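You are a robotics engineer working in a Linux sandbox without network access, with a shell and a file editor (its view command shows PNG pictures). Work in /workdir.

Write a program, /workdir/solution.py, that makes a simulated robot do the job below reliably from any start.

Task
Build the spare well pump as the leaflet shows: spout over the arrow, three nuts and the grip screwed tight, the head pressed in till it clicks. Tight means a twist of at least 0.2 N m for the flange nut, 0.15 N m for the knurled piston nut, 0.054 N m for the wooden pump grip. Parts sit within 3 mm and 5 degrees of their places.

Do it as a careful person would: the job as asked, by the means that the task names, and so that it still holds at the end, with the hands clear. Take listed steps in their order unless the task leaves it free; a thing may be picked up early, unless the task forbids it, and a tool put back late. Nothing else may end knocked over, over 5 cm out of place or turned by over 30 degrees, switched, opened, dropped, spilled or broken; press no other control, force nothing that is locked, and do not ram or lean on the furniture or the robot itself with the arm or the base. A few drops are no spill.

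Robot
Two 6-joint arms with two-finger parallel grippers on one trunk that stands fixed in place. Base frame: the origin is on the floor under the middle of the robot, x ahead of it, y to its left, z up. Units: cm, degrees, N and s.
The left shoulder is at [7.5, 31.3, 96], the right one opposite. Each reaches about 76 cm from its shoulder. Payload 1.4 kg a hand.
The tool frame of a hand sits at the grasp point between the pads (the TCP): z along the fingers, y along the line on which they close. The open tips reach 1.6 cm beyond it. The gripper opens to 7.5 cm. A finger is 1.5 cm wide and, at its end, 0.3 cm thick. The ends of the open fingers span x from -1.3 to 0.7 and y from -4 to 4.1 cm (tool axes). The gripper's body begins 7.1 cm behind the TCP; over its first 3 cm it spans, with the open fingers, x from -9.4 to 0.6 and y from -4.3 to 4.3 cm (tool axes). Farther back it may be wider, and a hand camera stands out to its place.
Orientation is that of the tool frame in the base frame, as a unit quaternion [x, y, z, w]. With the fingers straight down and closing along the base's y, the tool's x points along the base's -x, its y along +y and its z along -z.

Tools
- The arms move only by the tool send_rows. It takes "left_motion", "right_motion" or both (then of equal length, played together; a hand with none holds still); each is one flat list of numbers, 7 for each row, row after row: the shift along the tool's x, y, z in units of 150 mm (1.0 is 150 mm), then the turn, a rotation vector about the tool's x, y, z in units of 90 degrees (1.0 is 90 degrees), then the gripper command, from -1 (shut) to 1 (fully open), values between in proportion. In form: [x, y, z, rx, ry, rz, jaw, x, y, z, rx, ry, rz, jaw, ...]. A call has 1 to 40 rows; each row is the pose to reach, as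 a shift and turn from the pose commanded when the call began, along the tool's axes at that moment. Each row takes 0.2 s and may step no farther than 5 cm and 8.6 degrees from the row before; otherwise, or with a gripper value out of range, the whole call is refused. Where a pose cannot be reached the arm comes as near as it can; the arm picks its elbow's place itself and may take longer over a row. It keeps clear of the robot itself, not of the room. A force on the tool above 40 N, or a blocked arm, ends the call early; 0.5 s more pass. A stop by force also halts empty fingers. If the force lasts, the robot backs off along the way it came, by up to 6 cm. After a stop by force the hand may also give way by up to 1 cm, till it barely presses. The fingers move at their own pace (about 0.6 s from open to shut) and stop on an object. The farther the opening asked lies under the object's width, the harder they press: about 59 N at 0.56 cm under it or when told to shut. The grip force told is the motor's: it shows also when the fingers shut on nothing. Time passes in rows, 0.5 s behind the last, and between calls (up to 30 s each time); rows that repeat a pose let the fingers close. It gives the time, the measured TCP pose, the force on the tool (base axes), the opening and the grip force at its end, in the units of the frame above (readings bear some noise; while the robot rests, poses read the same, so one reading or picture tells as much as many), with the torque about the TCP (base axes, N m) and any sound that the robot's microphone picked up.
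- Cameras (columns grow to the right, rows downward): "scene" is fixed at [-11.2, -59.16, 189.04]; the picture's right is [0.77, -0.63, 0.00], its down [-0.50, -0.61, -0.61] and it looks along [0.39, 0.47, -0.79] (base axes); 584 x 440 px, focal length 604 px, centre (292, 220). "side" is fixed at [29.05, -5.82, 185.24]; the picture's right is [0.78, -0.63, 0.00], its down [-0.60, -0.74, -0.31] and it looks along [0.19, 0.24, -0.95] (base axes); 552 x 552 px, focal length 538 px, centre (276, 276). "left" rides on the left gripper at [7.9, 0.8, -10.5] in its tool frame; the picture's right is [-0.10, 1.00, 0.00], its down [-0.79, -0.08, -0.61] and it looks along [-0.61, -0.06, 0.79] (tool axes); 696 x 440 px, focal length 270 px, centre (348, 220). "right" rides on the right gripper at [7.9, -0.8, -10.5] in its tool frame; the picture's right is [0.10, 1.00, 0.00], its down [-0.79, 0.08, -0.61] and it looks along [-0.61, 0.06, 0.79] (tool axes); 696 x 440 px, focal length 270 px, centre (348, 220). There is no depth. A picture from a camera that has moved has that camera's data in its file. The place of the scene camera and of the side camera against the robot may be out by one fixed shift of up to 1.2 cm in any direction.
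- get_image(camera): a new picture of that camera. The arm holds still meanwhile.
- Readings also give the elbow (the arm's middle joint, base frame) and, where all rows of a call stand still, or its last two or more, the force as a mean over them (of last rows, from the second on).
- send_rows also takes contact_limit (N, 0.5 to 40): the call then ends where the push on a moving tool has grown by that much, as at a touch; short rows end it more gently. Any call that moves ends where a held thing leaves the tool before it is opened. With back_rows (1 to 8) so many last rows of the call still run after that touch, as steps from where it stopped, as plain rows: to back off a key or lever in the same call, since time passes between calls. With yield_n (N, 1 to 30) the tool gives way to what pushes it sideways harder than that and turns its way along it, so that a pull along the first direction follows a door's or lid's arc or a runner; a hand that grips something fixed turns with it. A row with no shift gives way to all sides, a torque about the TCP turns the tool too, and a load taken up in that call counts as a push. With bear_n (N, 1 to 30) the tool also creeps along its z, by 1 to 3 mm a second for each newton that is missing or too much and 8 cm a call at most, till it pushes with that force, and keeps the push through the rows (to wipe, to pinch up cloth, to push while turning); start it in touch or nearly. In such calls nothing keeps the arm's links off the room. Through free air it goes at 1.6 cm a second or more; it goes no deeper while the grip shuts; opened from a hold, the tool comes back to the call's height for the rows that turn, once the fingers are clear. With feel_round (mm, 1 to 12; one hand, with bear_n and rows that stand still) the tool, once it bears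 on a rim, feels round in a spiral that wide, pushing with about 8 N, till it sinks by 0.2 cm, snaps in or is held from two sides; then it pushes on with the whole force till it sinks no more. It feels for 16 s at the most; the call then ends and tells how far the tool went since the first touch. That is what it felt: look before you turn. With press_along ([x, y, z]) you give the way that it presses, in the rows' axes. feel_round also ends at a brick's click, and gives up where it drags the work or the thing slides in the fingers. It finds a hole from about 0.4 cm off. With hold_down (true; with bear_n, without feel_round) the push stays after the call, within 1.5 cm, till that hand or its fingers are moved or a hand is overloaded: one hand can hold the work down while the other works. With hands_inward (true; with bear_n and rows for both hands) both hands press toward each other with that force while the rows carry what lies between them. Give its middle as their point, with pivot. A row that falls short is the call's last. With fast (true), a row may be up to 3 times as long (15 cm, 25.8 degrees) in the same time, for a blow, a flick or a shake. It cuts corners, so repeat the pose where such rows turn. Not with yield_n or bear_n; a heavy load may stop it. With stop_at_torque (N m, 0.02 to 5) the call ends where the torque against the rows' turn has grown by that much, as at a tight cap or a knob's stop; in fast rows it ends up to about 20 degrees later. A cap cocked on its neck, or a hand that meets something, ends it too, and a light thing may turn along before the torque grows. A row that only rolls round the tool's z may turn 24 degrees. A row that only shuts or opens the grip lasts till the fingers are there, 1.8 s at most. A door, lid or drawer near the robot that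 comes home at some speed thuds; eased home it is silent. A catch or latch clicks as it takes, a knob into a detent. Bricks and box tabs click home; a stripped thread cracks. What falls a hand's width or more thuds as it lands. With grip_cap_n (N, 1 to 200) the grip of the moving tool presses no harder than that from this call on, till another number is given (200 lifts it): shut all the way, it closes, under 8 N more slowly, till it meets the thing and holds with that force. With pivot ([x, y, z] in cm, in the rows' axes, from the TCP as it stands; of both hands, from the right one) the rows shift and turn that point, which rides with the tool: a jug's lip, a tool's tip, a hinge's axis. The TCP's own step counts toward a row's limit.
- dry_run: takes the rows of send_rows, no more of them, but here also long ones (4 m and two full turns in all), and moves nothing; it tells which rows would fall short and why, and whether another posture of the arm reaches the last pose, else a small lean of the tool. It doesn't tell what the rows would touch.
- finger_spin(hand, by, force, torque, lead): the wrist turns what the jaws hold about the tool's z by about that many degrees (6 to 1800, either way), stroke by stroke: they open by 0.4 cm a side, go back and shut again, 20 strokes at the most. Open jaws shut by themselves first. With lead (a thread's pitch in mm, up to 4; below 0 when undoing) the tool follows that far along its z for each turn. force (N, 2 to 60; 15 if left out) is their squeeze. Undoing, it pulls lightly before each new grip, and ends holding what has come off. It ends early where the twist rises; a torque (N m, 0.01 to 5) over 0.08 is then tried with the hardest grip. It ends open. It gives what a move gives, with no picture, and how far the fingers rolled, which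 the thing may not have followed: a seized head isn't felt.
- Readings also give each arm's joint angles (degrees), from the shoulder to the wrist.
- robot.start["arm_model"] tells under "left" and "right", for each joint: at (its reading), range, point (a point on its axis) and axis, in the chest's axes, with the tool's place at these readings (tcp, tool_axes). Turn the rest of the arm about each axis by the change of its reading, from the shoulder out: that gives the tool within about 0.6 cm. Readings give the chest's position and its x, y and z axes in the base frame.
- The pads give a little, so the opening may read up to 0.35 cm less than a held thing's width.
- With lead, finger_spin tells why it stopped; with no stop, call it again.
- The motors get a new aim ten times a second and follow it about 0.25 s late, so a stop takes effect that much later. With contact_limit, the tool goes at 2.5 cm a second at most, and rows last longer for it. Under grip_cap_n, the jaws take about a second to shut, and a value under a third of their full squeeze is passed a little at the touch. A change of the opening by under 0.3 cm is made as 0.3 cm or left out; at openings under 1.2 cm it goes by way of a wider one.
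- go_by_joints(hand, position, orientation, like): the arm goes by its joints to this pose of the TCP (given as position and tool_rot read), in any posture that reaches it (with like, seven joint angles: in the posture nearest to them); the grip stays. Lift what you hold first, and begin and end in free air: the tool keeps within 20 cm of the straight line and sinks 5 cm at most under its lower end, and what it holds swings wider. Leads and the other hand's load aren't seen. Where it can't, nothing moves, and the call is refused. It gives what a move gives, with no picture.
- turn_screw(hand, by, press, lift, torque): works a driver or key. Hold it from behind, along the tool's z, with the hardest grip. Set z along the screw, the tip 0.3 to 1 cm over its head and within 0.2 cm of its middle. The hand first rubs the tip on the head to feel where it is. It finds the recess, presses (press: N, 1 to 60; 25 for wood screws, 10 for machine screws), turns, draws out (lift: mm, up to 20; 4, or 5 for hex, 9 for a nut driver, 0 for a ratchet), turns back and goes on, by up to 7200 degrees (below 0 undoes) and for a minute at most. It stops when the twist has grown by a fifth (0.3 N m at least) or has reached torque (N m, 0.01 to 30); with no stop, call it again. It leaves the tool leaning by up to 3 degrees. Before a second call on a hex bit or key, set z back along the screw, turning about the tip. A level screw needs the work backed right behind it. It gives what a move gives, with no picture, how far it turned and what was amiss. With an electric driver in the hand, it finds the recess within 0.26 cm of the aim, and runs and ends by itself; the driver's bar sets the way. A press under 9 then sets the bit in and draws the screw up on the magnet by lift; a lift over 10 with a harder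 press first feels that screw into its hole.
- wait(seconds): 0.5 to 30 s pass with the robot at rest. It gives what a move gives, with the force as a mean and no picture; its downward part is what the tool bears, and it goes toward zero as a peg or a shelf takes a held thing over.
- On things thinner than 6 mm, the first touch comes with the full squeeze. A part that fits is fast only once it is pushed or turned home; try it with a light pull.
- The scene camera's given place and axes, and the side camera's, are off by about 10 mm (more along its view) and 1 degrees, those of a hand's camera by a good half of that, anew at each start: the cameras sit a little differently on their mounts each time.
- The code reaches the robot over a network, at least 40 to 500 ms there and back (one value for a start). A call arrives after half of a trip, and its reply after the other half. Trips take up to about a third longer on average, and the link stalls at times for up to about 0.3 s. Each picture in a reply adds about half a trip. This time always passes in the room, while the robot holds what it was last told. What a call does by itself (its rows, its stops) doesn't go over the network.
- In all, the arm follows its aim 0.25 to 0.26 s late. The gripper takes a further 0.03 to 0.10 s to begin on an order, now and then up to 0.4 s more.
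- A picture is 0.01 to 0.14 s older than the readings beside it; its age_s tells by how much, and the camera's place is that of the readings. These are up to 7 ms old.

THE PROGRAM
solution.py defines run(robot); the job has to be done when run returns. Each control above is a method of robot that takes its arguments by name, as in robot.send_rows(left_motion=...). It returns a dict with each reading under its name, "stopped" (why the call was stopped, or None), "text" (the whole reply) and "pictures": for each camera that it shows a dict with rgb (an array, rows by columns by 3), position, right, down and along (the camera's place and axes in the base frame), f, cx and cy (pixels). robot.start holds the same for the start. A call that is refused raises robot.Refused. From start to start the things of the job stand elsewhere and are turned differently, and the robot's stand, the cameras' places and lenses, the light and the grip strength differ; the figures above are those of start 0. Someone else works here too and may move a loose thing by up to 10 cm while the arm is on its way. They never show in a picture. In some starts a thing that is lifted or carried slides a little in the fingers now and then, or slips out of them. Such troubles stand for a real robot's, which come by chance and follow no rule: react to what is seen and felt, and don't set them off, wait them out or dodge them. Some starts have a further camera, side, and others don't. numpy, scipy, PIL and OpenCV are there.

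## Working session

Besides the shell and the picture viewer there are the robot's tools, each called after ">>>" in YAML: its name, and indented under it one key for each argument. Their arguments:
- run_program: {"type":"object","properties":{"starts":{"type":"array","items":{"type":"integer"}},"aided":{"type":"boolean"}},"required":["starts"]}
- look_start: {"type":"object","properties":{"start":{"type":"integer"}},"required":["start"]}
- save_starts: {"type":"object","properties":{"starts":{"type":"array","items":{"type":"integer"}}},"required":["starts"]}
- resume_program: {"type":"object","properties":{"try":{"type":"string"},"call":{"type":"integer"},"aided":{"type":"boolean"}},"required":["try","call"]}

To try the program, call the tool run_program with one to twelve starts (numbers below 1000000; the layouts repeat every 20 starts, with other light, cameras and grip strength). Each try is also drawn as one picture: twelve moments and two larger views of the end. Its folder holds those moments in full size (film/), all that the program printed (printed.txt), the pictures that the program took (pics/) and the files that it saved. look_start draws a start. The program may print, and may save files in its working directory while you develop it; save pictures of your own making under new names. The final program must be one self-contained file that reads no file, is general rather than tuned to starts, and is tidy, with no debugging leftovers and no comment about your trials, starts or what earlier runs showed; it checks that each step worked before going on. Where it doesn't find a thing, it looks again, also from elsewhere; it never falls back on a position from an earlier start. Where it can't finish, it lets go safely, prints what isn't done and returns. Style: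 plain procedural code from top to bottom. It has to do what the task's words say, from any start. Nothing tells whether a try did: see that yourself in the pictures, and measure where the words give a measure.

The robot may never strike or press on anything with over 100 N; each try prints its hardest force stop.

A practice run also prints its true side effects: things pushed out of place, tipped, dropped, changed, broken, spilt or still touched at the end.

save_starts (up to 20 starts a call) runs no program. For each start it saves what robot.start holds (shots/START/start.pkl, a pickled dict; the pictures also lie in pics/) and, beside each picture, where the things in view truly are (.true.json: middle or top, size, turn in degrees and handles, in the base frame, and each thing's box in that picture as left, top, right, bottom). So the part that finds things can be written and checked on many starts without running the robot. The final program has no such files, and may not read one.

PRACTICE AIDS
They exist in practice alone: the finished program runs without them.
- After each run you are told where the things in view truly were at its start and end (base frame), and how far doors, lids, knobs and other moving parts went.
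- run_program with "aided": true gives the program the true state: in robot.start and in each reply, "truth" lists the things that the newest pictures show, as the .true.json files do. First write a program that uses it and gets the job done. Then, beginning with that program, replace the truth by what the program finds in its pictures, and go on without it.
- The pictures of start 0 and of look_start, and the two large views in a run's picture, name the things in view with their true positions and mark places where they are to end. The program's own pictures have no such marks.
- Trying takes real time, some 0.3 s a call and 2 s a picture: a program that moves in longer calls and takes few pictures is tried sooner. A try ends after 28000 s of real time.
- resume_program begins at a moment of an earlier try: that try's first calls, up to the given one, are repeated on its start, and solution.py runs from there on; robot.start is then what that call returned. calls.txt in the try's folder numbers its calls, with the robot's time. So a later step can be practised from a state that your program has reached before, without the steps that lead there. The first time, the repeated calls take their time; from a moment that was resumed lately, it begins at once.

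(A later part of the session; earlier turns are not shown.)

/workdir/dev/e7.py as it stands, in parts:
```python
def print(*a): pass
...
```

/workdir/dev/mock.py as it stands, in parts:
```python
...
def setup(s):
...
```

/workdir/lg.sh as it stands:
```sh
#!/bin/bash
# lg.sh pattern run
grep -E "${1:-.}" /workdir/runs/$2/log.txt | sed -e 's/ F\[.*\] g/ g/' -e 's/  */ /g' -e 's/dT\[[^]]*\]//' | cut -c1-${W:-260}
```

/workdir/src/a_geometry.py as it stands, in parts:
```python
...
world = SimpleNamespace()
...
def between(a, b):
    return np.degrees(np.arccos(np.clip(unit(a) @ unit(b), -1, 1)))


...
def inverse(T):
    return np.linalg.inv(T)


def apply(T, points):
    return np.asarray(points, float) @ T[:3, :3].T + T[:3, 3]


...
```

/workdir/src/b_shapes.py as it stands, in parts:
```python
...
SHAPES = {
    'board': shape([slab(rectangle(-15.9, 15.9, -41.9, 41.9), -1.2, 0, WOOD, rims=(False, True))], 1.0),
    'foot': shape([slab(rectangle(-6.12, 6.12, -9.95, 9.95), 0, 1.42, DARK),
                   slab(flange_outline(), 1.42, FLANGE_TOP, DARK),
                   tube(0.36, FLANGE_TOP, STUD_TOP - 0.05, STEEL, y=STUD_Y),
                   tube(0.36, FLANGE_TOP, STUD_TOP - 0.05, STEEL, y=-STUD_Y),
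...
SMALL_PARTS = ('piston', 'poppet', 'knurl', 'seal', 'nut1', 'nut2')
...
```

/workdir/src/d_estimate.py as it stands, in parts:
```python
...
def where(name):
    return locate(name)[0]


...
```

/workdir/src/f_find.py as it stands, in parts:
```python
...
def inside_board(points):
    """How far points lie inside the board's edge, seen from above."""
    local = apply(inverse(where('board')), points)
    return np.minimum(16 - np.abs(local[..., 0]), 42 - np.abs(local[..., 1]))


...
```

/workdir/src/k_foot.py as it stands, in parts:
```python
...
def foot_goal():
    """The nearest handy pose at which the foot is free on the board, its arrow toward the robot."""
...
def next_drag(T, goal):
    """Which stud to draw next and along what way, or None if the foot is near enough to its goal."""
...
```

```bash
cd /workdir; cat dev/lay.py; echo ------; cat dev/mock.py; echo -----; cat dev/hook.py; cat dev/mall.sh
```

```text
import json,glob,cv2,numpy as np
def layout(s):
    T={}
    for f in glob.glob(f'/workdir/shots/{s}/pics/*.true.json'):
        d=json.load(open(f)); L=d if isinstance(d,list) else d.get('things',d)
        for t in L: T[(t['name'],tuple(t['centre']))]=t
    return list(T.values())
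if __name__=='__main__':
  tiles=[]
  for s in range(20):
    L=layout(s); im=np.full((250,440,3),255,np.uint8); k=3.6
    P=lambda p:(int(220-(p[1]-3)*k),int(250-(p[0]-20)*k))
    hd=[t for t in L if t['name']=='pump head'][0]['centre']
    def rect(c,sz,yaw,col):
        a=np.radians(yaw); u=np.array([np.cos(a),np.sin(a)]); w=np.array([-u[1],u[0]])
        cv2.polylines(im,[np.array([P(np.array(c[:2])+i*u*sz[0]/2+j*w*sz[1]/2) for i,j in((1,1),(1,-1),(-1,-1),(-1,1))])],True,col,1); return w
    rect([hd[0]-4,hd[1]+34],[84,32],-90,(150,150,150))
    for t in L:
        n=t['name']
        if 'board' in n: continue
        if any(w in n for w in('foot','gasket','barrel','grip')) or t.get('tilt',0)>50:
            w=rect(t['centre'],t['size'],t['yaw'],(0,0,0))
            if 'foot' in n: cv2.arrowedLine(im,P(t['centre']),P(np.array(t['centre'][:2])-6*w),(0,0,255),1); cv2.putText(im,str(int(t['yaw']+90)),P(t['centre']),0,0.45,(255,0,0),1)
            if t.get('tilt',0)>50: print(s,t)
        else:
            cv2.circle(im,P(t['centre']),int(t['size'][0]/2*k),(0,0,0),1)
        if not any(w in n for w in('foot','gasket','barrel','grip','head')): cv2.putText(im,{'brass poppet':'pop','flange nut':'n','knurled piston nut':'K','leather seal':'S','pump piston':'PIS'}[n],P(np.array(t['centre'][:2])+[1,-2]),0,0.4,(0,120,0),1)
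    cv2.circle(im,P([49,2]),3,(0,0,255),-1)
    for b in (30,-30): cv2.circle(im,P([6,b]),int(54*k),(220,200,200),1)
    cv2.putText(im,str(s),(5,20),0,0.6,(0,0,255),2); tiles.append(im)
  cv2.imwrite('/workdir/v/a.png',np.vstack([np.hstack(tiles[i:i+4]) for i in range(0,20,4)]))
------
exec(open('/workdir/dev/off.py').read())
from lay import layout
import traceback
class Refused(Exception): pass
class Fake:
    Refused=Refused
    def __init__(s,st):
        s.start=st; s.T={h:read_pose(st,h) for h in HANDS}; s.gap=dict.fromkeys(HANDS,7.5); s.t=0; s.calls=0; s.looks=0; s.low=9
    def send_rows(s,**k):
        s.calls+=1; r=dict(stopped=None,text='')
        for h in HANDS:
            m=k.get(h+'_motion')
            if m:
                m=np.array(m).reshape(-1,7)
                if len(m)>40: raise Refused('too many rows')
                prev=np.eye(4); f=3 if k.get('fast') else 1
                for row in m:
                    P=pose(row[:6]*(15,15,15,90,90,90)); d=step_of(inverse(prev)@P); prev=P
                    if norm(d[:3])>5*f or norm(d[3:])>8.6*f or abs(row[6])>1: raise Refused(f'step {d}')
                    room=joints(h,s.T[h]@P)[1]
                    if room<-1: print('   out of reach',h,hp(s.T[h]@P),room); r['text']+='out of reach'; break
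                    last=P
                s.T[h]=s.T[h]@last if room>=-1 else s.T[h]; g=(m[-1,6]+1)/2*7.5; n=len(m)
                w=world.grasp[h].width if h in world.grasp else getattr(s,'expect_w',{}).get(h,0)
                s.gap[h]=max(g,w-0.15) if not (h in world.grasp and world.grasp[h].part=='gasket') else g
        s.t+=0.2*n+0.7
        for h in HANDS:
            r[h+'_position']=s.T[h][:3,3]; r[h+'_tool_rot']=Rotation.from_matrix(s.T[h][:3,:3]).as_quat(); r[h+'_finger_gap']=s.gap[h]
            r[h+'_grip_force']=6; r[h+'_force']=[0,0,0]; r[h+'_wrist_torque']=[0,0,0.35 if s.gap[h]<0.05 else 0]
        return r
ARM_GUESS[:]=0; GIVE[:]=0
good=SimpleNamespace(size=100,met=1,tint=1,vague=False)
class All(dict):
    def __contains__(s,k): return True
    def __getitem__(s,k): return good
    def get(s,k): return good
def look(hand):
    world.robot.looks+=1; world.robot.t+=0.6; return SimpleNamespace(report=All(),hand=hand)
picture=look
def find_foot(hand,guess,stud): lay('foot',guess); world.robot.looks+=1
def find_on_seat(name,views): seat(name,SEATS[name].rest,np.ones(6)*0.1)
_shut=shut_on
def shut_on(hand,grasp,squeeze):
    world.robot.expect_w={hand:grasp.width}; _shut(hand,grasp,squeeze); world.robot.expect_w={}
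_three=three_strokes
def three_strokes(jobs):
    _three(jobs)
    for j in jobs.values():
        if j.key!='neck': seat(j.key,min(depth_of(j.key)+(j.first-j.last)*3*0.85/360*0.15,SEATS[j.key].home),np.ones(6)*0.1)
def twist_grip(hand,holder,_f=twist_grip): _f(hand,holder); return 1
def push(hand,st,_f=push):
    world.clicked|=norm(st[0][2])>24; return _f(hand,st)
_sq=square_grip
def square_grip(h,j):
    _sq(h,j); MOVED.append('sq%.0f'%((bearing(where('foot')[:3,0])-bearing(where('grip')[:3,0])+90)%180-90))
def wrap_log(name,fmt):
    f=globals()[name]
    def g(*a,**k):
        if V: print('     ',name,fmt(*a))
        return f(*a,**k)
    globals()[name]=g
V='-v' in sys.argv
wrap_log('reach',lambda h,k,hold:f'{h} {k} {hp(where(GRASPS[k].part)@hold)}')
wrap_log('drag',lambda k,w,h,hold:f'{k} {w} {h} foot {where("foot")[:2,3]} {bearing(where("foot")[:3,0]):.0f}')
wrap_log('begin_strokes',lambda h,j:f'{h} {j.key} {j.first} {j.last} p{between(j.hold[:3,2],-Z):.0f}')
_sd=set_down
def set_down(h,*a):
    n=world.grasp[h].part; _sd(h,*a); MOVED.append(n[:4]+'(%.0f,%.0f)'%tuple(where(n)[:2,3]))
    if V: print('      set_down',MOVED[-1])
_dr=drag
def drag(*a): _dr(*a); MOVED.append('D'+a[2][0])
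MOVED=[]
_en=enter
def enter(h,n,hd):
    if n[:3]=='nut' and hd*SIDE[h]>-20: MOVED.append(f'{n}{h[0]}@{hd:.0f}')
    _en(h,n,hd)
wrap_log('park',lambda h,*a:h)
def setup(s):
    st=pickle.load(open(f'/workdir/shots/{s}/start.pkl','rb')); begin(Fake(st)); L=layout(s); TP=truth_poses(L)
    set_frame('board',None,TP['board'][0],np.zeros(6)); world.frames['board'].T[2,3]=BOARD_TOP
    for n in PARTS:
        T,tilt=TP[n]
        if tilt>50:
            t=[t for t in L if TN[t['name']]==n][0]; T=shift(*t['centre'])@turn(Z,185 if n=='knurl' else -89)@turn(Y,tilt)@shift(*-np.array(MID[n]))
            if n=='piston' and inside_board(T[:3,3])>inside_board(apply(T,(0,0,16))) and '-f' in sys.argv: T=turn(Z,180,t['centre'])@T
        elif tilt>5:
            c=apply(T,MID[n]); loc=apply(inverse(TP['board'][0]),c); out=TP['board'][0][:3,:3]@(np.array([np.sign(loc[0]),0,0]) if 16-abs(loc[0])<42-abs(loc[1]) else np.array([0,np.sign(loc[1]),0]))
            T=turn(np.cross(Z,out),tilt,c)@T
        lay(n,T)
    world.racks={n:where(n) for n in ('gasket','grip')}; world.surveys=1
if __name__=='__main__':
  last=int(os.environ.get('N',99))
  for s in [int(a) for a in sys.argv[1:] if a.isdigit()] or range(20):
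    MOVED.clear(); setup(s); t0=time.time(); out=[]
    try:
        step=STEPS[0]; park_both()
        for step in STEPS[:last]:
            t=world.robot.t
            if V: print('  ',step.label)
            step.action(); out.append(round(world.robot.t-t))
        park_both(); print(s,'ok',*MOVED,f"foot {where('foot')[:2,3]} {bearing(where('foot')[:3,0]):.0f} t{world.robot.t:.0f} calls {world.robot.calls} looks {world.robot.looks} cpu {time.time()-t0:.0f}",flush=True)
    except (Trouble,Refused) as e:
        print(s,'FAIL',*MOVED,step.label,e,[f.name for f in traceback.extract_tb(e.__traceback__)[1:]],f"foot {where('foot')[:2,3]} {bearing(where('foot')[:3,0]):.0f}",flush=True)
-----


# ================= dev hooks
import pickle, os, time, json
np.set_printoptions(precision=2, suppress=True, linewidth=200)
DEV = SimpleNamespace(calls=0, log=None, truth=None, n=0, save=True, t0=time.time(), cap=4800, fails=99)
TN={'pump foot':'foot','rubber gasket':'gasket','brass poppet':'poppet','pump barrel':'barrel','pump piston':'piston','leather seal':'seal','flange nut':'nut','knurled piston nut':'knurl','pump head':'head','wooden pump grip':'grip','pump board':'board'}
def L(*a):
    if DEV.log is None: DEV.log = open('log.txt', 'w')
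    print(*a, file=DEV.log, flush=True)
def P(*a):
    print(*a); L(*a)
def extra(r):
    return [l for l in r['text'].split('\n') if l.strip() and not l.startswith(('t:', 'left_', 'right_', 'chest', 'left joints allow', 'right joints allow', 'stops so far', 'stopped in'))]
def hp(T):
    return f'({T[0,3]:.2f} {T[1,3]:.2f} {T[2,3]:.2f} h{heading_of(T):.1f} p{between(T[:3,2],-Z):.1f} r{np.degrees(np.arcsin(T[2,1])):.1f})'
class Rob:
    def __init__(s, r): s.r = r; s.start = r.start; s.Refused = r.Refused
    def __getattr__(s, n):
        f = getattr(s.r, n)
        def g(**k):
            DEV.calls += 1
            if time.time() - DEV.t0 > DEV.cap: P('dev: real-time cap'); raise Stop()
            r = f(**k); DEV.last = r
            if 'truth' in r and r['truth']: DEV.truth = r['truth']
            if n == 'get_image': DEV.pic = r['pictures'][k['camera']]
            return r
        return g
_send = send
def send(legs, **o):
    d = _send(legs, **o); r = world.reply
    for h, rows in legs.items():
        e = world.read[h] @ inverse(rows[-1][0])
        L(f"#{DEV.calls} t{r['t']:.0f} {h[0]} n{len(rows)} {hp(where(h))} lag{world.read[h][:3,3]-rows[-1][0][:3,3]} {step_of(e)[3:].round(1)} F{r[h+'_force']} T{r[h+'_wrist_torque']} g{r[h+'_finger_gap']}/{r[h+'_grip_force']}", o or '', r['stopped'] or '', extra(r) or '')
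    return d
def draw(view, k=2):
    im = cv2.resize((view.rgb[:,:,::-1]**0.8*255).astype(np.uint8), None, fx=k, fy=k, interpolation=cv2.INTER_CUBIC)
    bodies = scene_bodies({})
    for (body,T),(idx,o) in zip(bodies, visible_edges(view,bodies,bodies)):
        if body is CARRIAGE or not len(idx): continue
        for u in trace(view,body,T,idx).pixels: cv2.circle(im,tuple(((u+0.5)*k-0.5).round().astype(int)),1,(0,255,0),-1)
    return im[::-1,::-1].copy()
def rep(r): return ' '.join(f'{n[:4]}:{v.size:.0f}/{v.met*100:.0f}'+(f'/t{v.tint*100:.0f}!' if poor(v) else '') for n,v in r.items() if v.size>60 or n in HANDS)
def pp(T): return f'({T[0,3]:.2f} {T[1,3]:.2f} {T[2,3]:.2f} tilt{between(T[:3,2],Z):.1f}@{bearing(T[:3,2]):.0f} yaw{bearing(T[:3,0]):.1f})'
_look = look
def look(hand):
    before = where(hand); bh = {n: where(n) for h in HANDS for n in carried(h)[:1] if n in SEATS}
    v = _look(hand)
    L(f'#{DEV.calls} look {hand[0]} dT{step_of(inverse(before)@where(hand))}', rep(v.report), '|', *[f'{n} d{where(n)[:3,3]-T[:3,3]} off{where(n)[:3,3]-entry(n)} tilt{between(where(n)[:3,2],Z):.1f}' for n,T in bh.items()])
    if DEV.save: cv2.imwrite(f'o{DEV.calls:04d}.jpg', draw(v))
    return v
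def truth(*names):
    for t in DEV.truth or ():
        if TN.get(t['name']) in names or not names: P('   truth', {k: v for k, v in t.items() if k not in ('box', 'size')})
def checkpoint(tag):
    d = dict(vars(world)); d.pop('robot'); d['calls'] = DEV.calls
    pickle.dump(d, open(f'ck_{tag}.pkl', 'wb')); P(f"== {tag} call {DEV.calls} t {world.reply['t']:.0f} real {time.time()-DEV.t0:.0f}")
def restore(robot, path):
    d = pickle.load(open('/workdir/runs/' + path, 'rb')); DEV.calls = d.pop('calls'); vars(world).update(d); world.robot = Rob(robot); note(robot.start); world.grasp = getattr(world, 'grasp', {})
def snap(cam):
    world.robot.get_image(camera=cam)
_picture = picture
def picture(hand):
    d = dict(vars(world)); d.pop('robot'); d['reply'] = {k: v for k, v in d['reply'].items() if k != 'pictures'}
    d.pop('views', None); d.pop('done', None)
    state = pickle.dumps(d)
    v = _picture(hand)
    if DEV.save:
        pic = dict(DEV.pic); pic['rgb'] = cv2.imencode('.png', np.asarray(pic['rgb']), [cv2.IMWRITE_PNG_COMPRESSION, 1])[1]
        pickle.dump((hand, state, pic), open(f's{DEV.calls:04d}.pkl', 'wb'))
    return v
def rel(n, b='foot'): P(n, 'on', b, pp(inverse(where(b)) @ where(n)))

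def _logged(name, fmt):
    f = globals()[name]
    def g(*a, **k):
        L(f'>> {name}', fmt(*a)); return f(*a, **k)
    globals()[name] = g
_logged('reach', lambda h, k, hold: f'{h} {k} {hp(where(GRASPS[k].part) @ hold)}')
_logged('drag', lambda k, w, h, hold: f'{k} {w} {h} foot {pp(where("foot"))} guess {pp(dragged(where("foot"), k, w)[-1])}')
_logged('find_foot', lambda h, g, s: f'guess {pp(g)}')
_logged('begin_strokes', lambda h, j: f'{h} {j.key} {j.first} {j.last} p{between(j.hold[:3,2],-Z):.0f}')
_logged('set_down', lambda h, *a: f'{h} {world.grasp[h].part}')
_logged('park', lambda h, *a: h)
_logged('watch', lambda h, *a: h)
_logged('face_knurl', lambda: '')
_logged('enter', lambda h, n, *a: f'{h} {n}')
_logged('sinks', lambda h, n, hd, d: f'{h} {n} {d}')
_hs = hard_stroke
def hard_stroke(h, j, e):
    v = _hs(h, j, e); L(f'>> felt {h} {j.key} {v:.2f}'); return v
_tg = twist_grip
def twist_grip(h, o):
    v = _tg(h, o); L(f'>> felt {h} grip {v:.2f}'); return v
_nd = nudged
def nudged(v, n, s):
    r = _nd(v, n, s)
    if r: L('>> nudged', r)
    return r
_logged('free_hands', lambda: '')
_logged('search', lambda n, v: n)
_logged('expect', lambda n, *v: n + ' ' + ' '.join(f'{x.report[n].size:.0f}/{x.report[n].met:.2f}/{x.report[n].tint:.2f}' for x in v if n in x.report))
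_logged('lay', lambda n, T: f'{n} {pp(T)}')
_logged('seat', lambda n, d, *a: f'{n} {d:.2f}')
_survey = survey
def survey(views):
    _survey(views)
    for n in PARTS:
        if n in world.frames: L('   ', n, pp(where(n)), world.frames[n].parent, world.misses[n] or '')
    checkpoint(f'survey{world.surveys}')
def _step(i, step):
    f = step.action
    def g():
        L(f'>>>> {step.label}')
        try: f()
        except Exception as e:
            import traceback; L('!!!!', repr(e), [x.name for x in traceback.extract_tb(e.__traceback__) if x.name != 'g'])
            if isinstance(e, Trouble) and world.failures[step.label] + 1 >= DEV.fails: P('dev: stop after', repr(e)); raise Stop()
            raise
        if step.part in SEATS: L('   ', step.part, f'depth {depth_of(step.part):.2f}', pp(inverse(where('foot')) @ where(step.part)))
        checkpoint(f's{i}', i)
        if i == DEV.stop: raise Stop()
    step.action = g
class Stop(Exception): pass
DEV.stop = 99
for _i, _s in enumerate(STEPS): _step(_i, _s)
def checkpoint(tag, i=None):
    d = dict(vars(world)); d.pop('robot'); d['calls'] = DEV.calls
    d['reply'] = {k: v for k, v in d['reply'].items() if k != 'pictures'}
    d['done'] = [STEPS.index(s) for s in world.done] + ([i] if i is not None else [])
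    d['grasp'] = {h: [k for k in GRASPS if GRASPS[k] is g][0] for h, g in world.grasp.items()}
    pickle.dump(d, open(f'ck_{tag}.pkl', 'wb')); L(f"== {tag} call {DEV.calls} t {world.reply['t']:.0f} real {time.time()-DEV.t0:.0f}")
def restore(robot, path):
    d = pickle.load(open('/workdir/runs/' + path, 'rb')); DEV.calls = d.pop('calls'); vars(world).update(d); world.robot = Rob(robot); note(robot.start)
    world.racks = getattr(world, 'racks', None) or {n: T for n, (b, T) in zip(('gasket', 'grip'), world.fixtures)}; world.track = getattr(world, 'track', [])
    world.done = [STEPS[i] for i in world.done]; world.grasp = {h: GRASPS[k] for h, k in world.grasp.items()}
_run = run
def full(robot, stop=99, resume=None):
    global begin
    DEV.stop = stop
    if resume:
        begin = lambda r: restore(robot, resume)
    try: _run(Rob(robot))
    except Stop: pass
    print(f"t {world.reply['t']:.0f} calls {DEV.calls} real {time.time()-DEV.t0:.0f}")
#!/bin/bash
cd /workdir/dev; export OMP_NUM_THREADS=1
(timeout 570 python mock.py 0 1 2 3 4 5 6 7 8 9 $@ > /tmp/m0.txt 2>&1 & timeout 570 python mock.py 10 11 12 13 14 15 16 17 18 19 $@ > /tmp/m1.txt 2>&1; wait); cat /tmp/m0.txt /tmp/m1.txt
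```

```bash
cd /workdir/dev; cat > /tmp/edge.py <<'E'
import sys; sys.argv=['x']
exec(open('/workdir/dev/mock.py').read().split("if __name__")[0])
for s in range(20):
    setup(s); out=[]
    for n in SMALL_PARTS:
        loc=apply(inverse(where('board')),apply(where(n),SHAPES[n].at))
        ins=inside_board(apply(where(n),SHAPES[n].at))
        if ins.min()<1.0: out.append(f"{n}: loc x {loc[:,0].min():.1f}..{loc[:,0].max():.1f} y {loc[:,1].mean():.1f} zmin {loc[:,2].min():.1f} tilt {between(where(n)[:3,2],Z):.0f} at {where(n)[:2,3].round(1)}")
    print(s,'drag' if next_drag(where('foot'),foot_goal()) else 'nodrag',out)
E
OMP_NUM_THREADS=1 python /tmp/edge.py; grep -n "def inside_board" -A8 ../src/*.py; grep -n "SMALL_PARTS\b.*=\|MARKS =" -A4 ../src/b_shapes.py ../src/f_find.py | head -40
```

```text
../src/f_find.py:91:def inside_board(points):
../src/f_find.py-92-    """How far points lie inside the board's edge, seen from above."""
../src/f_find.py-93-    local = apply(inverse(where('board')), points)
../src/f_find.py-94-    return np.minimum(16 - np.abs(local[..., 0]), 42 - np.abs(local[..., 1]))
../src/f_find.py-95-
../src/f_find.py-96-
../src/f_find.py-97-def ground(points):
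../src/f_find.py-98-    return np.where(inside_board(points) > 0, BOARD_TOP, TABLE_TOP) if 'board' in world.frames else BOARD_TOP
../src/f_find.py-99-
../src/b_shapes.py:55:SMALL_PARTS = ('piston', 'poppet', 'knurl', 'seal', 'nut1', 'nut2')
../src/b_shapes.py-56-PARTS = ('foot', 'gasket', 'barrel', 'poppet', 'nut1', 'nut2', 'piston', 'seal', 'knurl', 'head', 'grip')
../src/b_shapes.py-57-
../src/b_shapes.py-58-# Cuts through a finger: z, x of its back and of its front, y of its inner and of its outer face.
../src/b_shapes.py-59-FINGER_CUTS = ((-6.1, -7.5, 0.92, 0.15, 2.3), (-4.66, -5.57, 0.91, 0.15, 2.0), (-2.98, -3.92, 0.92, 0.06, 1.29),
--
../src/f_find.py:18:MARKS = {'foot': (DARK, (4, 7, 1.4), 6.0), 'gasket': (DARK, (0, 3.8, 0.15), 4.0), 'barrel': (BLUE, (0, 0, 4), 3.0),
../src/f_find.py-19-         'poppet': (BRASS, (0, 0, 1.7), 0.9), 'nut1': (DARK, (0, 0, 0.8), 0.8), 'nut2': (DARK, (0, 0, 0.8), 0.8),
../src/f_find.py-20-         'piston': (BRASS, (0, 0, 0.7), 2.05), 'seal': (LEATHER, (0, 0, 0.7), 2.15), 'knurl': (BRASS, (0, 0, 1.3), 1.2),
../src/f_find.py-21-         'head': (BLUE, (0, 0, 0.8), 2.1), 'grip': (HANDLE, (0, 0, 2.77), 1.0)}
../src/f_find.py-22-Traceback (most recent call last):
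  File "/tmp/edge.py", line 2, in <module>
    exec(open('/workdir/dev/mock.py').read().split("if __name__")[0])
    ~~~~^^^^^^^^^^^^^^^^^^^^^^^^^^^^^^^^^^^^^^^^^^^^^^^^^^^^^^^^^^^^^
  File "<string>", line 2, in <module>
ModuleNotFoundError: No module named 'lay'
```

```bash
cd /workdir; cat src/f_find.py; cat src/g_plan.py
```

```text
# ---------------------------------------------------------------- finding things by their colours

# Against the board's colour, in logarithms: mean and spread of red/green, blue/green and green; correlation; weight.
PALETTE = ((WOOD, 0.00, 0.00, -0.05, 0.029, 0.038, 0.30, -0.26, 4.0),
           (TABLE, 0.12, -0.06, -0.49, 0.038, 0.054, 0.30, -0.48, 3.0),
           (DARK, -0.02, 0.08, -1.30, 0.053, 0.096, 0.45, -0.63, 0.14),
           (DARK, -0.12, 0.23, -1.00, 0.037, 0.039, 0.48, -0.29, 0.85),
           (BLUE, -0.24, 0.46, -0.92, 0.106, 0.114, 0.45, -0.85, 0.12),
           (BLUE, -0.54, 0.68, -0.85, 0.160, 0.090, 0.45, -0.85, 0.84),
           (BRASS, 0.22, -0.88, -0.79, 0.084, 0.431, 0.40, -0.77, 0.49),
           (BRASS, 0.13, -0.70, -0.49, 0.049, 0.182, 0.40, -0.57, 0.35),
           (BRASS, -0.02, -0.27, 0.09, 0.071, 0.277, 0.30, -0.69, 0.12),
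           (LEATHER, 0.31, -0.17, -1.12, 0.101, 0.109, 0.42, -0.61, 1.0),
           (HANDLE, 0.26, -0.23, -0.73, 0.060, 0.111, 0.35, -0.71, 1.0),
           (STEEL, -0.09, 0.18, 0.10, 0.040, 0.050, 0.20, -0.40, 1.0))
# For each part: its main colour, a point deep inside that colour, and the radius of its base.
MARKS = {'foot': (DARK, (4, 7, 1.4), 6.0), 'gasket': (DARK, (0, 3.8, 0.15), 4.0), 'barrel': (BLUE, (0, 0, 4), 3.0),
         'poppet': (BRASS, (0, 0, 1.7), 0.9), 'nut1': (DARK, (0, 0, 0.8), 0.8), 'nut2': (DARK, (0, 0, 0.8), 0.8),
         'piston': (BRASS, (0, 0, 0.7), 2.05), 'seal': (LEATHER, (0, 0, 0.7), 2.15), 'knurl': (BRASS, (0, 0, 1.3), 1.2),
         'head': (BLUE, (0, 0, 0.8), 2.1), 'grip': (HANDLE, (0, 0, 2.77), 1.0)}


def grid(xs, ys, z):
    return level(np.stack(np.meshgrid(xs, ys, indexing='ij'), -1).reshape(-1, 2), z)


def paint(view):
    """Gives each pixel its chances of being of each colour, with the board's wood as the reference.

    Where the light is so bright that red is at its limit, the true red may be any higher.
    """
    if 'board' in world.frames:
        points, rank = apply(where('board'), grid(np.arange(-14, 15), np.arange(-40, 41), 0)), 65
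    else:
        points, rank = grid(np.arange(32, 70), np.arange(-30, 45), BOARD_TOP), 75
    points = points[in_picture(view, points)]
    points = points[~hidden(view.T[:3, 3], points, view.hands + obstacles())]
    logs, glaring = np.log(view.rgb + 0.02), view.rgb[..., 0] > 0.96
    logs = np.stack([logs[..., 0] - logs[..., 1], logs[..., 2] - logs[..., 1], logs[..., 1]], -1)
    if len(points) > 40:
        pixels = sample(logs, project(view, points)[0])
        tones = logs[pixels]
        light = np.percentile(tones[:, 2], rank)
        order = np.argsort(np.abs(tones[:, 2] - light) + 0.4 * glaring[pixels])
        wood = np.float32([*np.median(tones[order[:len(tones) // 20 + 20], :2], 0), light])
        if view.hand not in world.wood or norm((wood - world.wood[view.hand])[:2]) < 0.08:
            world.wood[view.hand] = wood
    logs -= world.wood.get(view.hand, np.float32((0.15, -0.3, -0.3)))
    view.colours = np.zeros(logs.shape[:2] + (9,), np.float32)
    view.colours[..., STEEL] = 0.02
    for colour, *mean, red, blue, green, link, weight in PALETTE:
        r, b, g = np.moveaxis((logs - np.float32(mean)) / np.float32((red, blue, green)), -1, 0)
        r = np.where(glaring, np.maximum(r, 0), r)
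        away = ((r * r - 2 * link * r * b + b * b) / (1 - link ** 2) + g * g).clip(max=60)
        view.colours[..., colour] += np.exp(-0.5 * away) * (weight / (15.75 * red * blue * green * (1 - link ** 2) ** 0.5))
    view.colours /= view.colours.sum(-1, keepdims=True)
    view.colours[..., GREY] = view.colours[..., DARK] + view.colours[..., STEEL]


def uncovered(view, bodies):
    """A picture that is 0 where the bodies are and 1 elsewhere."""
    free = np.ones(view.rgb.shape[:2], np.uint8)
    for body, T in bodies:
        for solid in body.solids:
            pixels, depth = project(view, apply(T, solid.corners))
            if depth.max() > 2 and solid.colour not in (WOOD, STEEL):
                cv2.fillConvexPoly(free, cv2.convexHull(np.rint(pixels).astype(np.int32)), 0)
    free = cv2.erode(free, np.ones((3, 3)))
    free[[0, -1]] = free[:, [0, -1]] = 0
    return free.astype(np.float32)


def find_board(views):
    xs, ys = np.arange(15.0, 95), np.arange(-70.0, 85)
    plan, best = np.zeros((len(xs), len(ys)), np.float32), (300 * len(views), None)
    for view in views:
        pixels = sample(view.rgb, project(view, grid(xs, ys, BOARD_TOP))[0])
        plan += ((2 * view.colours[..., WOOD] - 1) * uncovered(view, view.hands))[pixels].reshape(plan.shape)
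    for angle in range(-24, 25, 4):
        cells = apply(turn(Z, -angle), grid(np.arange(-25, 26), np.arange(-46, 47), 0))
        pattern = ((np.abs(cells[:, 0]) < 16) & (np.abs(cells[:, 1]) < 42)).reshape(51, 93).astype(np.float32)
        _, score, _, (j, i) = cv2.minMaxLoc(cv2.matchTemplate(plan, pattern, cv2.TM_CCORR))
        if score > best[0]:
            best = (score, shift(xs[i + 25], ys[j + 46], BOARD_TOP) @ turn(Z, angle))
    if best[1] is None:
        raise Trouble('the board is not to be seen')
    set_frame('board', None, best[1], (3, 3, 0.01, 0.02, 0.02, 3))


def inside_board(points):
    """How far points lie inside the board's edge, seen from above."""
    local = apply(inverse(where('board')), points)
    return np.minimum(16 - np.abs(local[..., 0]), 42 - np.abs(local[..., 1]))


def ground(points):
    return np.where(inside_board(points) > 0, BOARD_TOP, TABLE_TOP) if 'board' in world.frames else BOARD_TOP


def rests(name):
    """The ways a part may lie on a level top: the turn of each, and the height of its origin over the top."""
    headings = 24 if name in ('foot', 'gasket', 'barrel', 'grip') else 1
    ways = [(turn(Z, 360 * i / headings), 0.8 if name == 'gasket' else 0.0) for i in range(headings)]
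    if name == 'knurl':
        ways += [(turn(Z, heading) @ turn(Y, 90), 1.2) for heading in range(0, 180, 20)]
    if name == 'piston':
        ways += [(turn(Z, heading) @ turn(Y, 96), 2.05) for heading in range(0, 360, 6)]
    if name == 'seal':
        ways += [(turn(Z, bearing(where('board')[:3, 0]) + heading) @ turn(Y, 28), 1.0) for heading in range(0, 360, 90)]
    return ways


def stable(name, way, spots):
    """Tells at which spots a part can rest in this way: the seal leans outward over the board's edge, and only there."""
    inside = inside_board(spots)
    if name != 'seal':
        return np.ones(len(spots), bool)
    if way[2, 2] > 0.99:
        return (inside > 0) | (inside < -1.9)
    return (inside < 0) & (inside > -2.4) & (inside_board(spots + way[:3, 2]) < inside - 0.3)


def match(body, T, moves, masked_views, slack):
    """For each move of a shape, how well its colours begin at its outline, give or take some slack."""
    total, count = np.zeros(len(moves)), np.full(len(moves), 4.0)
    for view, mask in masked_views:
        index, outline = facing_edges(view, body, T)
        index = index[outline & (body.colour[index] != STEEL)]
        edge, eye = trace(view, body, T, index[::len(index) // 70 + 1]), view.T[:3, 3]
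        outward = unit(edge.rows[:, :3]) * (slack + 1.6 * edge.depth / view.f)[:, None]
        outer = ~hidden(eye, eye + 2 * (edge.points + outward - eye), [(body, T)])
        inside, outside = (sample(mask, project(view, (edge.points + side * outward)[outer] + moves[:, None])[0])
                           for side in (-1, 1))
        seen, colours = mask[inside] * mask[outside], (edge.colour[outer],)
        total += ((view.colours[inside + colours] - view.colours[outside + colours]) * seen).sum(1)
        count += seen.sum(1)
    return total / count


def find_lens(hand, views):
    """Finds roughly how a camera sits on its mount, from where its own fingers show."""
    axes = LENS[hand][:3, :3]
    moves = np.vstack([grid(*[np.arange(-1.8, 1.8, 0.12)] * 2, depth) for depth in np.arange(-2.4, 2.5, 0.4)])
    scores = -0.01 * ((moves / (0.5, 0.5, 0.8)) ** 2).sum(1)
    for view in views:
        for side, finger in FINGERS.items():
            scores += match(finger, view.tool @ shift(y=side * view.gap[hand] / 2), moves @ (view.tool[:3, :3] @ axes).T,
                            [(view, uncovered(view, []))], 0.03)
    rows = (where(hand)[:3, :3] @ axes).T @ point_rows(hand, where(hand)[:3, 3], hand + ' lens')
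    learn(rows, moves[scores.argmax()], (0.07, 0.07, 0.3))


def on_wood(spot, radius, masked_views):
    """The share of a ring round a spot that shows the board or the table."""
    ring = spot + circle(radius, 0)
    ring[:, 2] = ground(ring)
    wooden, count = 0.5, 1.0
    for view, mask in masked_views:
        pixels = sample(mask, project(view, ring)[0])
        wooden += view.colours[pixels][:, [WOOD, TABLE]].sum(1) @ mask[pixels]
        count += mask[pixels].sum()
    return wooden / count


def scan(name, views, masks):
    """Likely poses of a part on the board or the table, as (score, pose), by the match of its outline."""
    colour, core, base = MARKS[name]
    spacing = 0.8 if base >= 3 else 0.35
    spots = apply(where('board'), grid(np.arange(-22, 24, spacing), np.arange(-60, 60, spacing), 0))
    spots = spots[inside_board(spots) > (-2 if base >= 3 else -20)]
    spots = spots[distance(spots, [(LEAFLET, where('board') @ shift(x=1))]) > 0]
    found, heights = [], {}
    for way, lift in rests(name):
        heights.setdefault(round(lift + apply(way, core)[2], 1), []).append(way @ shift(*-np.array(core)))
    for height, ways in heights.items():
        spots[:, 2] = ground(spots) + height
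        body = DISC if name == 'piston' and ways[0][2, 2] > 0.5 else SHAPES[name]
        pixels = [sample(view.rgb, project(view, spots)[0]) for view in views]
        seen = np.array([mask[p] for mask, p in zip(masks, pixels)])
        votes = sum(view.colours[p + (colour,)] * s for view, p, s in zip(views, pixels, seen)) / (seen.sum(0) + 0.3)
        left = np.nonzero(votes > 0.4)[0]
        for _ in range(20):
            if not len(left):
                break
            near = norm(spots[left] - spots[left[votes[left].argmax()]]) < 3 + base
            group, left = left[near], left[~near]
            middle = spots[group].mean(0)
            order = np.argsort([norm(view.T[:3, 3] - middle) / (s[group].mean() + 0.01) for view, s in zip(views, seen)])
            best = [(views[i], masks[i]) for i in order[:3]]
            if len(group) * spacing ** 2 < 0.15 * base ** 2 or base < 3 and on_wood(middle, base + 1.5, best) < 0.3:
                continue
            for way in ways:
                scores = match(body, shift(*middle) @ way, spots[group] - middle, best, 0.5 * spacing - 0.1)
                scores -= ~stable(name, way, spots[group])
                found.append((scores.max(), shift(*spots[group[scores.argmax()]]) @ way, body, best))
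    found.sort(key=lambda entry: -entry[0])
    moves, finer = spacing * grid(np.linspace(-1, 1, 7), np.linspace(-1, 1, 7), 0), []
    for _, T, body, best in found[:8]:
        for angle in np.arange(-6, 7, 1.5) if norm(apply(T, body.at - core)[:, :2] - T[:2, 3]).max() > 4 else (0,):
            turned = turn(Z, angle, apply(T, core)) @ T
            scores = match(body, turned, moves, best, 0.08) - ~stable(name, T, apply(T, core) + moves)
            finer.append((scores.max(), shift(*moves[scores.argmax()]) @ turned))
    return finer


def lay(name, T):
    """Enters a part that was found lying at about this pose."""
    tilt = 0.2 if T[2, 2] > 0.99 else 5 if name == 'seal' else 3
    set_frame(name, None, T, np.zeros(6))
    loosen(name, (0.4, 0.4, 0.3 if name == 'gasket' else 0.03 + 0.03 * tilt, tilt, tilt, 6), shift(*apply(T, MARKS[name][1])))


def search(names, views):
    """Finds those of the named parts that the views show, the clearest one first, and tells which they are.

    A place where a part has just failed to fit counts for less.
    """
    away = names + [rider for name in names for rider in carried(name)]
    parts = [(SHAPES[name], where(name)) for name in world.frames if name in SHAPES and name not in away]
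    masks = [uncovered(view, parts + view.hands) for view in views]
    entries = [(score - 0.15 * (name in world.frames and norm((T - where(name))[:3, 3]) < 1), name, T)
               for name in names for score, T in scan(name, views, masks) if score > 0.35]
    found = {}
    for _, name, T in sorted(entries, key=lambda entry: -entry[0]):
        if name not in found and distance(apply(T, [MARKS[name][1]]), found.values())[0] > 0.5:
            lay(name, T)
            found[name] = SHAPES[name], T
    return list(found)


# ---------------------------------------------------------------- keeping clear

LEAFLET = shape([loft(level(rectangle(16.5, 45, -23, 23), -1.2), level(rectangle(31, 45, -23, 23), 27), WOOD)], 50.0)
TRUNK = shape([slab(rectangle(-20, 17.8, -45, 45), 50, 88, DARK), tube(10, 88, 140, DARK, x=-8)]
              + [tube(8, 88, 100, DARK, *shoulder(hand)[:2]) for hand in HANDS], 50.0)
# Balls that cover the gripper's body, its wrist and its camera: x, y, z and radius.
BALLS = np.array([(x, y, -8.2, 2.2) for x in (-7.4, -4.3, -1.2) for y in (-2.3, 2.3)]
                 + [(-4.4, 0, -12, 3.2), (-4.4, 0, -16.6, 3.6), (-8.5, 0, -16.6, 4.2), (0.5, 0, -11, 1.0),
                    (3, 0, -11, 0.8), (5.5, 0, -11, 0.8), (8.5, 0.8, -11.2, 1.6)])
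# The radius of a forearm, and the further room that the robot keeps between it and the other arm.
FOREARM, ELBOW_ROOM = 4.5, 3.0


def hand_balls(hand, poses, gap):
    """Middles and radii of balls that cover a hand and its forearm, for many poses."""
    points = [apply(shift(y=side * gap / 2), FINGERS[side].at[::3]) for side in (1, -1)]
    points += [[(x, side * (gap / 2 + 2.4), z) for x in (-9.3, -6, -2.5, 0.9) for z in (-6, -9)] for side in (1, -1)]
    points = np.vstack(points)
    radii = np.r_[0.7 * np.clip(-(points[:, 2] + 1) / 5, 0, 1), BALLS[:, 3], np.full(5, FOREARM)]
    points = np.vstack([points, BALLS[:, :3] * (1, SIDE[hand], 1)])
    middles = points @ poses[:, :3, :3].transpose(0, 2, 1) + poses[:, None, :3, 3]
    return np.concatenate([middles, forearm(hand, poses)], 1), radii


def carried(holder):
    """The parts that ride with a hand or with another part."""
    held = [name for name in PARTS if name in world.frames and world.frames[name].parent == holder]
    return held + [rider for name in held for rider in carried(name)]


def obstacles(skip=()):
    bodies = [(SHAPES[name], where(name)) for name in PARTS if name in world.frames and name not in skip]
    return bodies + ([(LEAFLET, where('board'))] if 'board' in world.frames else [])


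def clearance(hand, poses, gap, bodies, load=(), other=None):
    """For each pose, how far a hand and its load are from the top, the bodies, the other hand and the end of reach."""
    poses = np.array(poses)
    readings = poses @ (inverse(where(hand)) @ shift(*world.errors[hand][18:]) @ world.read[hand])
    readings[:, :3, 3] -= world.errors[hand][18:]
    result = joints(hand, readings)[1] / 2 - 1
    reached = result > -1
    if reached.any():
        poses = poses[reached]
        middles, radii = hand_balls(hand, poses, gap)
        if len(load):
            middles = np.concatenate([middles, load @ poses[:, :3, :3].transpose(0, 2, 1) + poses[:, None, :3, 3]], 1)
            radii = np.r_[radii, np.zeros(len(load))]
        points = middles.reshape(-1, 3)
        free = distance(points, bodies + [(TRUNK, np.eye(4))], 8.5) - np.tile(0.7 * (radii == BALLS[-1, 3]), len(poses))
        free = np.minimum(free, points[:, 2] - ground(points) + 0.3)
        if other is not None:
            apart = distance_to_hand(points, OTHER[hand], other) - np.tile(ELBOW_ROOM * (radii == FOREARM), len(poses))
            free = np.minimum(free, apart)
        result[reached] = np.minimum(result[reached], (free.reshape(len(poses), -1) - radii).min(1))
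    return result


def distance_to_hand(points, hand, T):
    middles, radii = hand_balls(hand, T[None], world.gap[hand])
    result = distance(points, hand_bodies(T, world.gap[hand]), 12.0)
    for middle, radius in zip(middles[0][radii > 0.75], radii[radii > 0.75]):
        result = np.minimum(result, norm(points - middle) - radius - ELBOW_ROOM * (radius == FOREARM))
    return result


def load_points(hand):
    points = [apply(inverse(where(hand)) @ where(name), SHAPES[name].at[::5]) for name in carried(hand)]
    return np.vstack(points) if points else ()


def natural(hand, T, offset, share):
    """A pose moved from T toward the shoulder, aside and up, and turned by some share toward the arm's own direction."""
    out = unit((T[:3, 3] - shoulder(hand)) * (1, 1, 0))
    point = T[:3, 3] + offset @ np.array([-out, np.cross(Z, out), Z])
    pitch = between(T[:3, 2], -Z)
    easy = aim(point, bearing(out), pitch if carried(hand) else max(pitch, 45))
    T = shift(*point - T[:3, 3]) @ T
    return T @ pose(share * step_of(inverse(T) @ easy))


def find_way(hand, goal, gap):
    """The shortest of many ways by which a hand gets to a goal untouched, with its load over the table, or None."""
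    start, bodies, load, other = where(hand), obstacles(carried(hand)), load_points(hand), where(OTHER[hand])
    ends = clearance(hand, [start, goal], gap, bodies, load, other) - 0.25
    chance, ways, top = np.random.default_rng(1), [[start, goal]], max(start[2, 3], goal[2, 3])
    for i in range(600):
        size, vias = 3 + i / 24, []
        for T in (start, goal):
            offset = size * chance.uniform((-0.5, -0.6, 0), (1, 0.6, 1)) * (1, i % 3 == 0, 1)
            vias.append(natural(hand, T, offset + (top - T[2, 3]) * chance.integers(2) * Z, max(chance.uniform(-0.5, 1), 0)))
        ways.append([start] + (vias, vias[:1], vias[1:], vias)[i % 4] + [goal])
    if len(load):
        rim = min(inside_board(start[:3, 3]), inside_board(goal[:3, 3]), 0) - 0.1
        ways = [way for way in ways if min(inside_board(T[:3, 3]) for T in way) > rim]
    ways.sort(key=lambda way: sum(norm(b[:3, 3] - a[:3, 3]) for a, b in zip(way, way[1:])))
    for berth in (2.0, 0.6):
        for way in ways:
            poses = [start] + [T for a, b in zip(way, way[1:]) for T in glide(a, b, 1.5, 6.0)]
            gone = np.r_[0, np.cumsum(norm(np.diff([T[:3, 3] for T in poses], axis=0)))]
            need = np.minimum(berth, np.minimum(ends[0] + 0.15 * gone, ends[1] + 0.15 * (gone[-1] - gone)))
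            if all((clearance(hand, poses[k::4], gap, bodies, load, other) >= need[k::4]).all()
                   for k in (2, 0, 1, 3) if k < len(poses)):
                return way[1:]
    return None
```

```bash
cd /workdir/dev; PYTHONPATH=. OMP_NUM_THREADS=1 python /tmp/edge.py; cd ..; W=220 ./lg.sh "^(>>>>|!!!!|==|>> (drag|reach|set_down|search)|    [a-z]+[0-9]? )|heard" 057_start108 | head -60
```

```text
>> search ['foot', 'barrel', 'gasket', 'head', 'grip']
>> search []
>> search ['piston', 'poppet', 'knurl', 'seal', 'nut1', 'nut2']
>> search []
 foot (60.78 18.44 73.22 tilt0.3@13 yaw179.9) None 
 gasket (44.74 47.44 73.95 tilt0.3@130 yaw-0.3) None 
 barrel (60.69 47.41 73.22 tilt0.1@-28 yaw-179.8) None 
 poppet (39.61 4.12 73.24 tilt0.0@-175 yaw0.5) None 
 nut1 (50.14 21.67 73.18 tilt0.0@14 yaw-0.3) None 
 nut2 (48.61 11.87 73.19 tilt0.0@19 yaw-1.9) None 
 piston (62.03 3.36 73.15 tilt0.1@10 yaw0.6) None 
 seal (38.53 18.13 72.95 tilt26.2@175 yaw-179.4) None 
 knurl (54.45 35.46 73.21 tilt0.0@-139 yaw0.7) None 
 head (58.63 -15.52 73.18 tilt0.3@136 yaw0.9) None 
 grip (45.61 -13.48 73.29 tilt0.3@-68 yaw0.4) None 
== survey1 call 24 t 37 real 87
>>>> bring the foot within reach
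>> reach left piston (61.82 3.36 88.39 h0.6 p69.9 r-0.0)
>> set_down left piston
>> reach left poppet (39.13 4.24 77.02 h0.7 p40.0 r0.0)
>> set_down left poppet
>> reach left nut2 (48.00 11.99 75.07 h-3.5 p50.0 r-0.0)
>> set_down left nut2
>> reach left nut1 (49.80 21.27 75.07 h47.9 p50.2 r-0.0)
>> set_down left nut1
>> drag stud1 [-7.87 -9.06 0. ] left foot (60.75 18.46 73.20 tilt0.0@30 yaw179.4) guess (56.22 10.26 73.20 tilt0.0@60 yaw-150.3)
>> reach left stud1 (60.65 25.27 78.95 h-50.6 p40.0 r-0.0)
>> drag stud2 [-9.55 -6.7 0. ] left foot (56.25 11.85 73.26 tilt0.3@-60 yaw-150.2) guess (50.48 6.01 73.26 tilt0.3@-94 yaw175.8)
>> reach left stud2 (59.31 6.23 78.98 h-30.2 p39.7 r0.2)
#136 t198 l n20 (50.20 -0.03 79.05 h-28.1 p39.5 r-0.5) lag[3.54 2.15 1.12] [ 3.6 -7.5 5.7] g0.73/57.8 ['heard: thud, thud']
>> drag stud1 [-1.4 -1.21 0. ] left foot (51.25 7.25 73.27 tilt0.3@-99 yaw178.7) guess (50.36 6.04 73.27 tilt0.3@-95 yaw-176.9)
>> reach left stud1 (51.41 14.08 79.06 h-91.3 p39.7 r0.0)
== s0 call 154 t 223 real 526
>>>> lay the gasket on
>> reach left gasket (45.07 47.14 75.25 h89.7 p24.8 r-0.1)
 gasket depth 2.87 (-0.05 -0.04 3.53 tilt0.4@-166 yaw0.1)
== s1 call 212 t 289 real 710
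>>>> put the poppet in
>> reach left poppet (44.43 31.03 77.04 h-57.3 p40.0 r0.0)
 poppet depth 1.56 (-0.03 0.03 1.94 tilt0.7@18 yaw128.0)
== s2 call 250 t 337 real 824
>>>> set the barrel on
>> reach left barrel (61.11 47.50 83.89 h10.0 p44.9 r0.0)
 barrel depth 2.55 (-0.08 -0.03 3.85 tilt0.2@-126 yaw0.1)
== s3 call 287 t 384 real 925
>>>> put the first flange nut on
>> reach left nut1 (46.98 35.96 75.08 h-40.7 p49.9 r-0.0)
 nut1 depth 1.00 (-0.03 -6.63 5.40 tilt0.8@-174 yaw120.4)
== s4 call 317 t 425 real 1019
>>>> put the second flange nut on
>> reach right nut2 (41.96 25.19 75.14 h52.3 p50.0 r0.1)
 nut2 depth 1.02 (-0.03 6.60 5.38 tilt0.7@-162 yaw-168.2)
== s5 call 362 t 480 real 1156
>>>> tighten the flange nuts
 barrel depth 2.57 (-0.07 -0.08 3.83 tilt0.0@-176 yaw0.1)
== s6 call 455 t 740 real 1812
>>>> put the piston in
>> reach left piston (52.78 55.21 88.43 h53.8 p70.0 r0.1)
 piston depth 10.20 (-0.06 -0.05 6.08 tilt0.1@138 yaw133.4)
== s7 call 502 t 794 real 1910Traceback (most recent call last):
  File "/tmp/edge.py", line 2, in <module>
    exec(open('/workdir/dev/mock.py').read().split("if __name__")[0])
    ~~~~^^^^^^^^^^^^^^^^^^^^^^^^^^^^^^^^^^^^^^^^^^^^^^^^^^^^^^^^^^^^^
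  File "<string>", line 1, in <module>
  File "<string>", line 4, in <module>
  File "sol", line 12, in <module>
ModuleNotFoundError: No module named 'cv2'
```

```bash
cd /workdir/dev; echo $PYTHONPATH; PYTHONPATH=.:$PYTHONPATH OMP_NUM_THREADS=1 python /tmp/edge.py
```

```text
0 drag ['knurl: loc x -16.5..-14.1 y -2.3 zmin 0.0 tilt 0 at [45.5 11.9]', 'seal: loc x 9.2..13.4 y -39.4 zmin 0.0 tilt 0 at [ 72.1 -25.2]']
1 nodrag ['seal: loc x 12.2..16.4 y -26.3 zmin 0.0 tilt 0 at [ 61.3 -24.3]']
2 drag ['knurl: loc x -20.2..-17.4 y -26.3 zmin -1.2 tilt 90 at [ 39.5 -14.2]']
3 drag ['seal: loc x -4.3..-0.1 y -42.9 zmin -1.3 tilt 28 at [ 54.8 -40.6]']
4 drag ['poppet: loc x -19.1..-16.1 y -10.7 zmin -1.2 tilt 0 at [39.4 -8.7]', 'seal: loc x -17.3..-13.1 y 5.4 zmin 0.0 tilt 0 at [41.8  7.4]']
5 drag ['seal: loc x -17.4..-13.2 y -28.2 zmin 0.0 tilt 0 at [ 36.7 -21.2]']
6 drag []
7 drag ['seal: loc x -4.3..-0.1 y -43.2 zmin -1.3 tilt 24 at [ 49.8 -25.9]']
8 drag ['poppet: loc x -16.6..-13.6 y -14.5 zmin -0.0 tilt 0 at [40.  4.]', 'seal: loc x -18.7..-14.4 y -0.3 zmin -1.2 tilt 33 at [38.9 18.2]']
9 nodrag ['piston: loc x 0.1..4.2 y -53.1 zmin -1.4 tilt 97 at [ 47.  -43.2]', 'knurl: loc x -18.9..-16.5 y -18.4 zmin -1.2 tilt 0 at [ 27.6 -15.8]', 'seal: loc x -10.8..-6.6 y -40.0 zmin 0.0 tilt 0 at [ 36.2 -37.5]']
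10 drag ['seal: loc x -1.4..2.8 y -42.5 zmin -1.2 tilt 33 at [ 51.4 -24.1]']
11 drag ['piston: loc x -17.1..-13.1 y -40.3 zmin -0.0 tilt 0 at [ 35.8 -27.9]', 'seal: loc x -17.0..-12.8 y -30.4 zmin 0.0 tilt 0 at [ 36. -18.]']
12 drag ['seal: loc x -18.6..-14.4 y -15.3 zmin -1.3 tilt 36 at [ 30.9 -13.3]']
13 drag ['poppet: loc x -19.8..-16.7 y 3.3 zmin -1.2 tilt 0 at [33.3  7. ]', 'seal: loc x -17.3..-13.1 y -33.3 zmin 0.0 tilt 0 at [ 35.7 -29.6]']
14 drag ['seal: loc x -2.9..1.3 y -43.4 zmin -1.3 tilt 23 at [ 46.2 -31.1]']
15 drag ['piston: loc x -16.2..-12.2 y -38.9 zmin -0.0 tilt 0 at [ 47.8 -21.9]', 'knurl: loc x -20.4..-17.6 y 14.0 zmin -1.2 tilt 90 at [44.3 31.1]', 'seal: loc x 4.4..8.6 y -42.8 zmin -1.2 tilt 28 at [ 68.5 -25.5]']
16 drag ['poppet: loc x -18.5..-15.5 y 29.2 zmin -1.2 tilt 0 at [35.  41.2]']
17 drag ['poppet: loc x -19.8..-16.8 y -15.6 zmin -1.2 tilt 0 at [ 33.7 -13.6]', 'seal: loc x 11.3..15.5 y -26.1 zmin 0.0 tilt 0 at [ 65.4 -24.1]']
18 drag ['poppet: loc x -19.2..-16.2 y 19.6 zmin -1.2 tilt 0 at [34.3 16.6]']
19 drag ['piston: loc x 6.4..10.5 y -52.9 zmin -1.3 tilt 96 at [ 59.2 -31.9]', 'poppet: loc x -18.7..-15.7 y 1.7 zmin -1.2 tilt 0 at [33.5 15. ]']
```

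```bash
cd /workdir/dev; cat > /tmp/edge2.py <<'E'
import sys; sys.argv=['x']
exec(open('/workdir/dev/mock.py').read().split("if __name__")[0])
tiles=[]
for s,n in ((2,'knurl'),(4,'poppet'),(8,'seal'),(9,'knurl'),(12,'seal'),(13,'poppet'),(15,'knurl'),(16,'poppet'),(17,'poppet'),(18,'poppet'),(19,'poppet'),(11,'piston')):
    setup(s); st=world.robot.start
    best=None
    for cam in ('side','scene'):
        if cam not in st['pictures']: continue
        p=st['pictures'][cam]; d=where(n)[:3,3]-np.array(p['position']); z=d@p['along']
        u=p['cx']+p['f']*(d@p['right'])/z; v=p['cy']+p['f']*(d@p['down'])/z
        im=np.asarray(p['rgb'])[:,:,::-1]; im=cv2.copyMakeBorder(im,60,60,60,60,0)
        c=cv2.resize(im[int(v)+10:int(v)+110,int(u)+10:int(u)+110],None,fx=3.5,fy=3.5,interpolation=cv2.INTER_CUBIC)
        cv2.putText(c,f'{s} {n} {cam}',(5,20),0,0.6,(0,0,255),2); best=c; break
    tiles.append(best)
cv2.imwrite('/workdir/v/a.png',np.vstack([np.hstack(tiles[i:i+4]) for i in range(0,12,4)]))
E
PYTHONPATH=.:$PYTHONPATH OMP_NUM_THREADS=1 python /tmp/edge2.py
```

```text
(no output)
```

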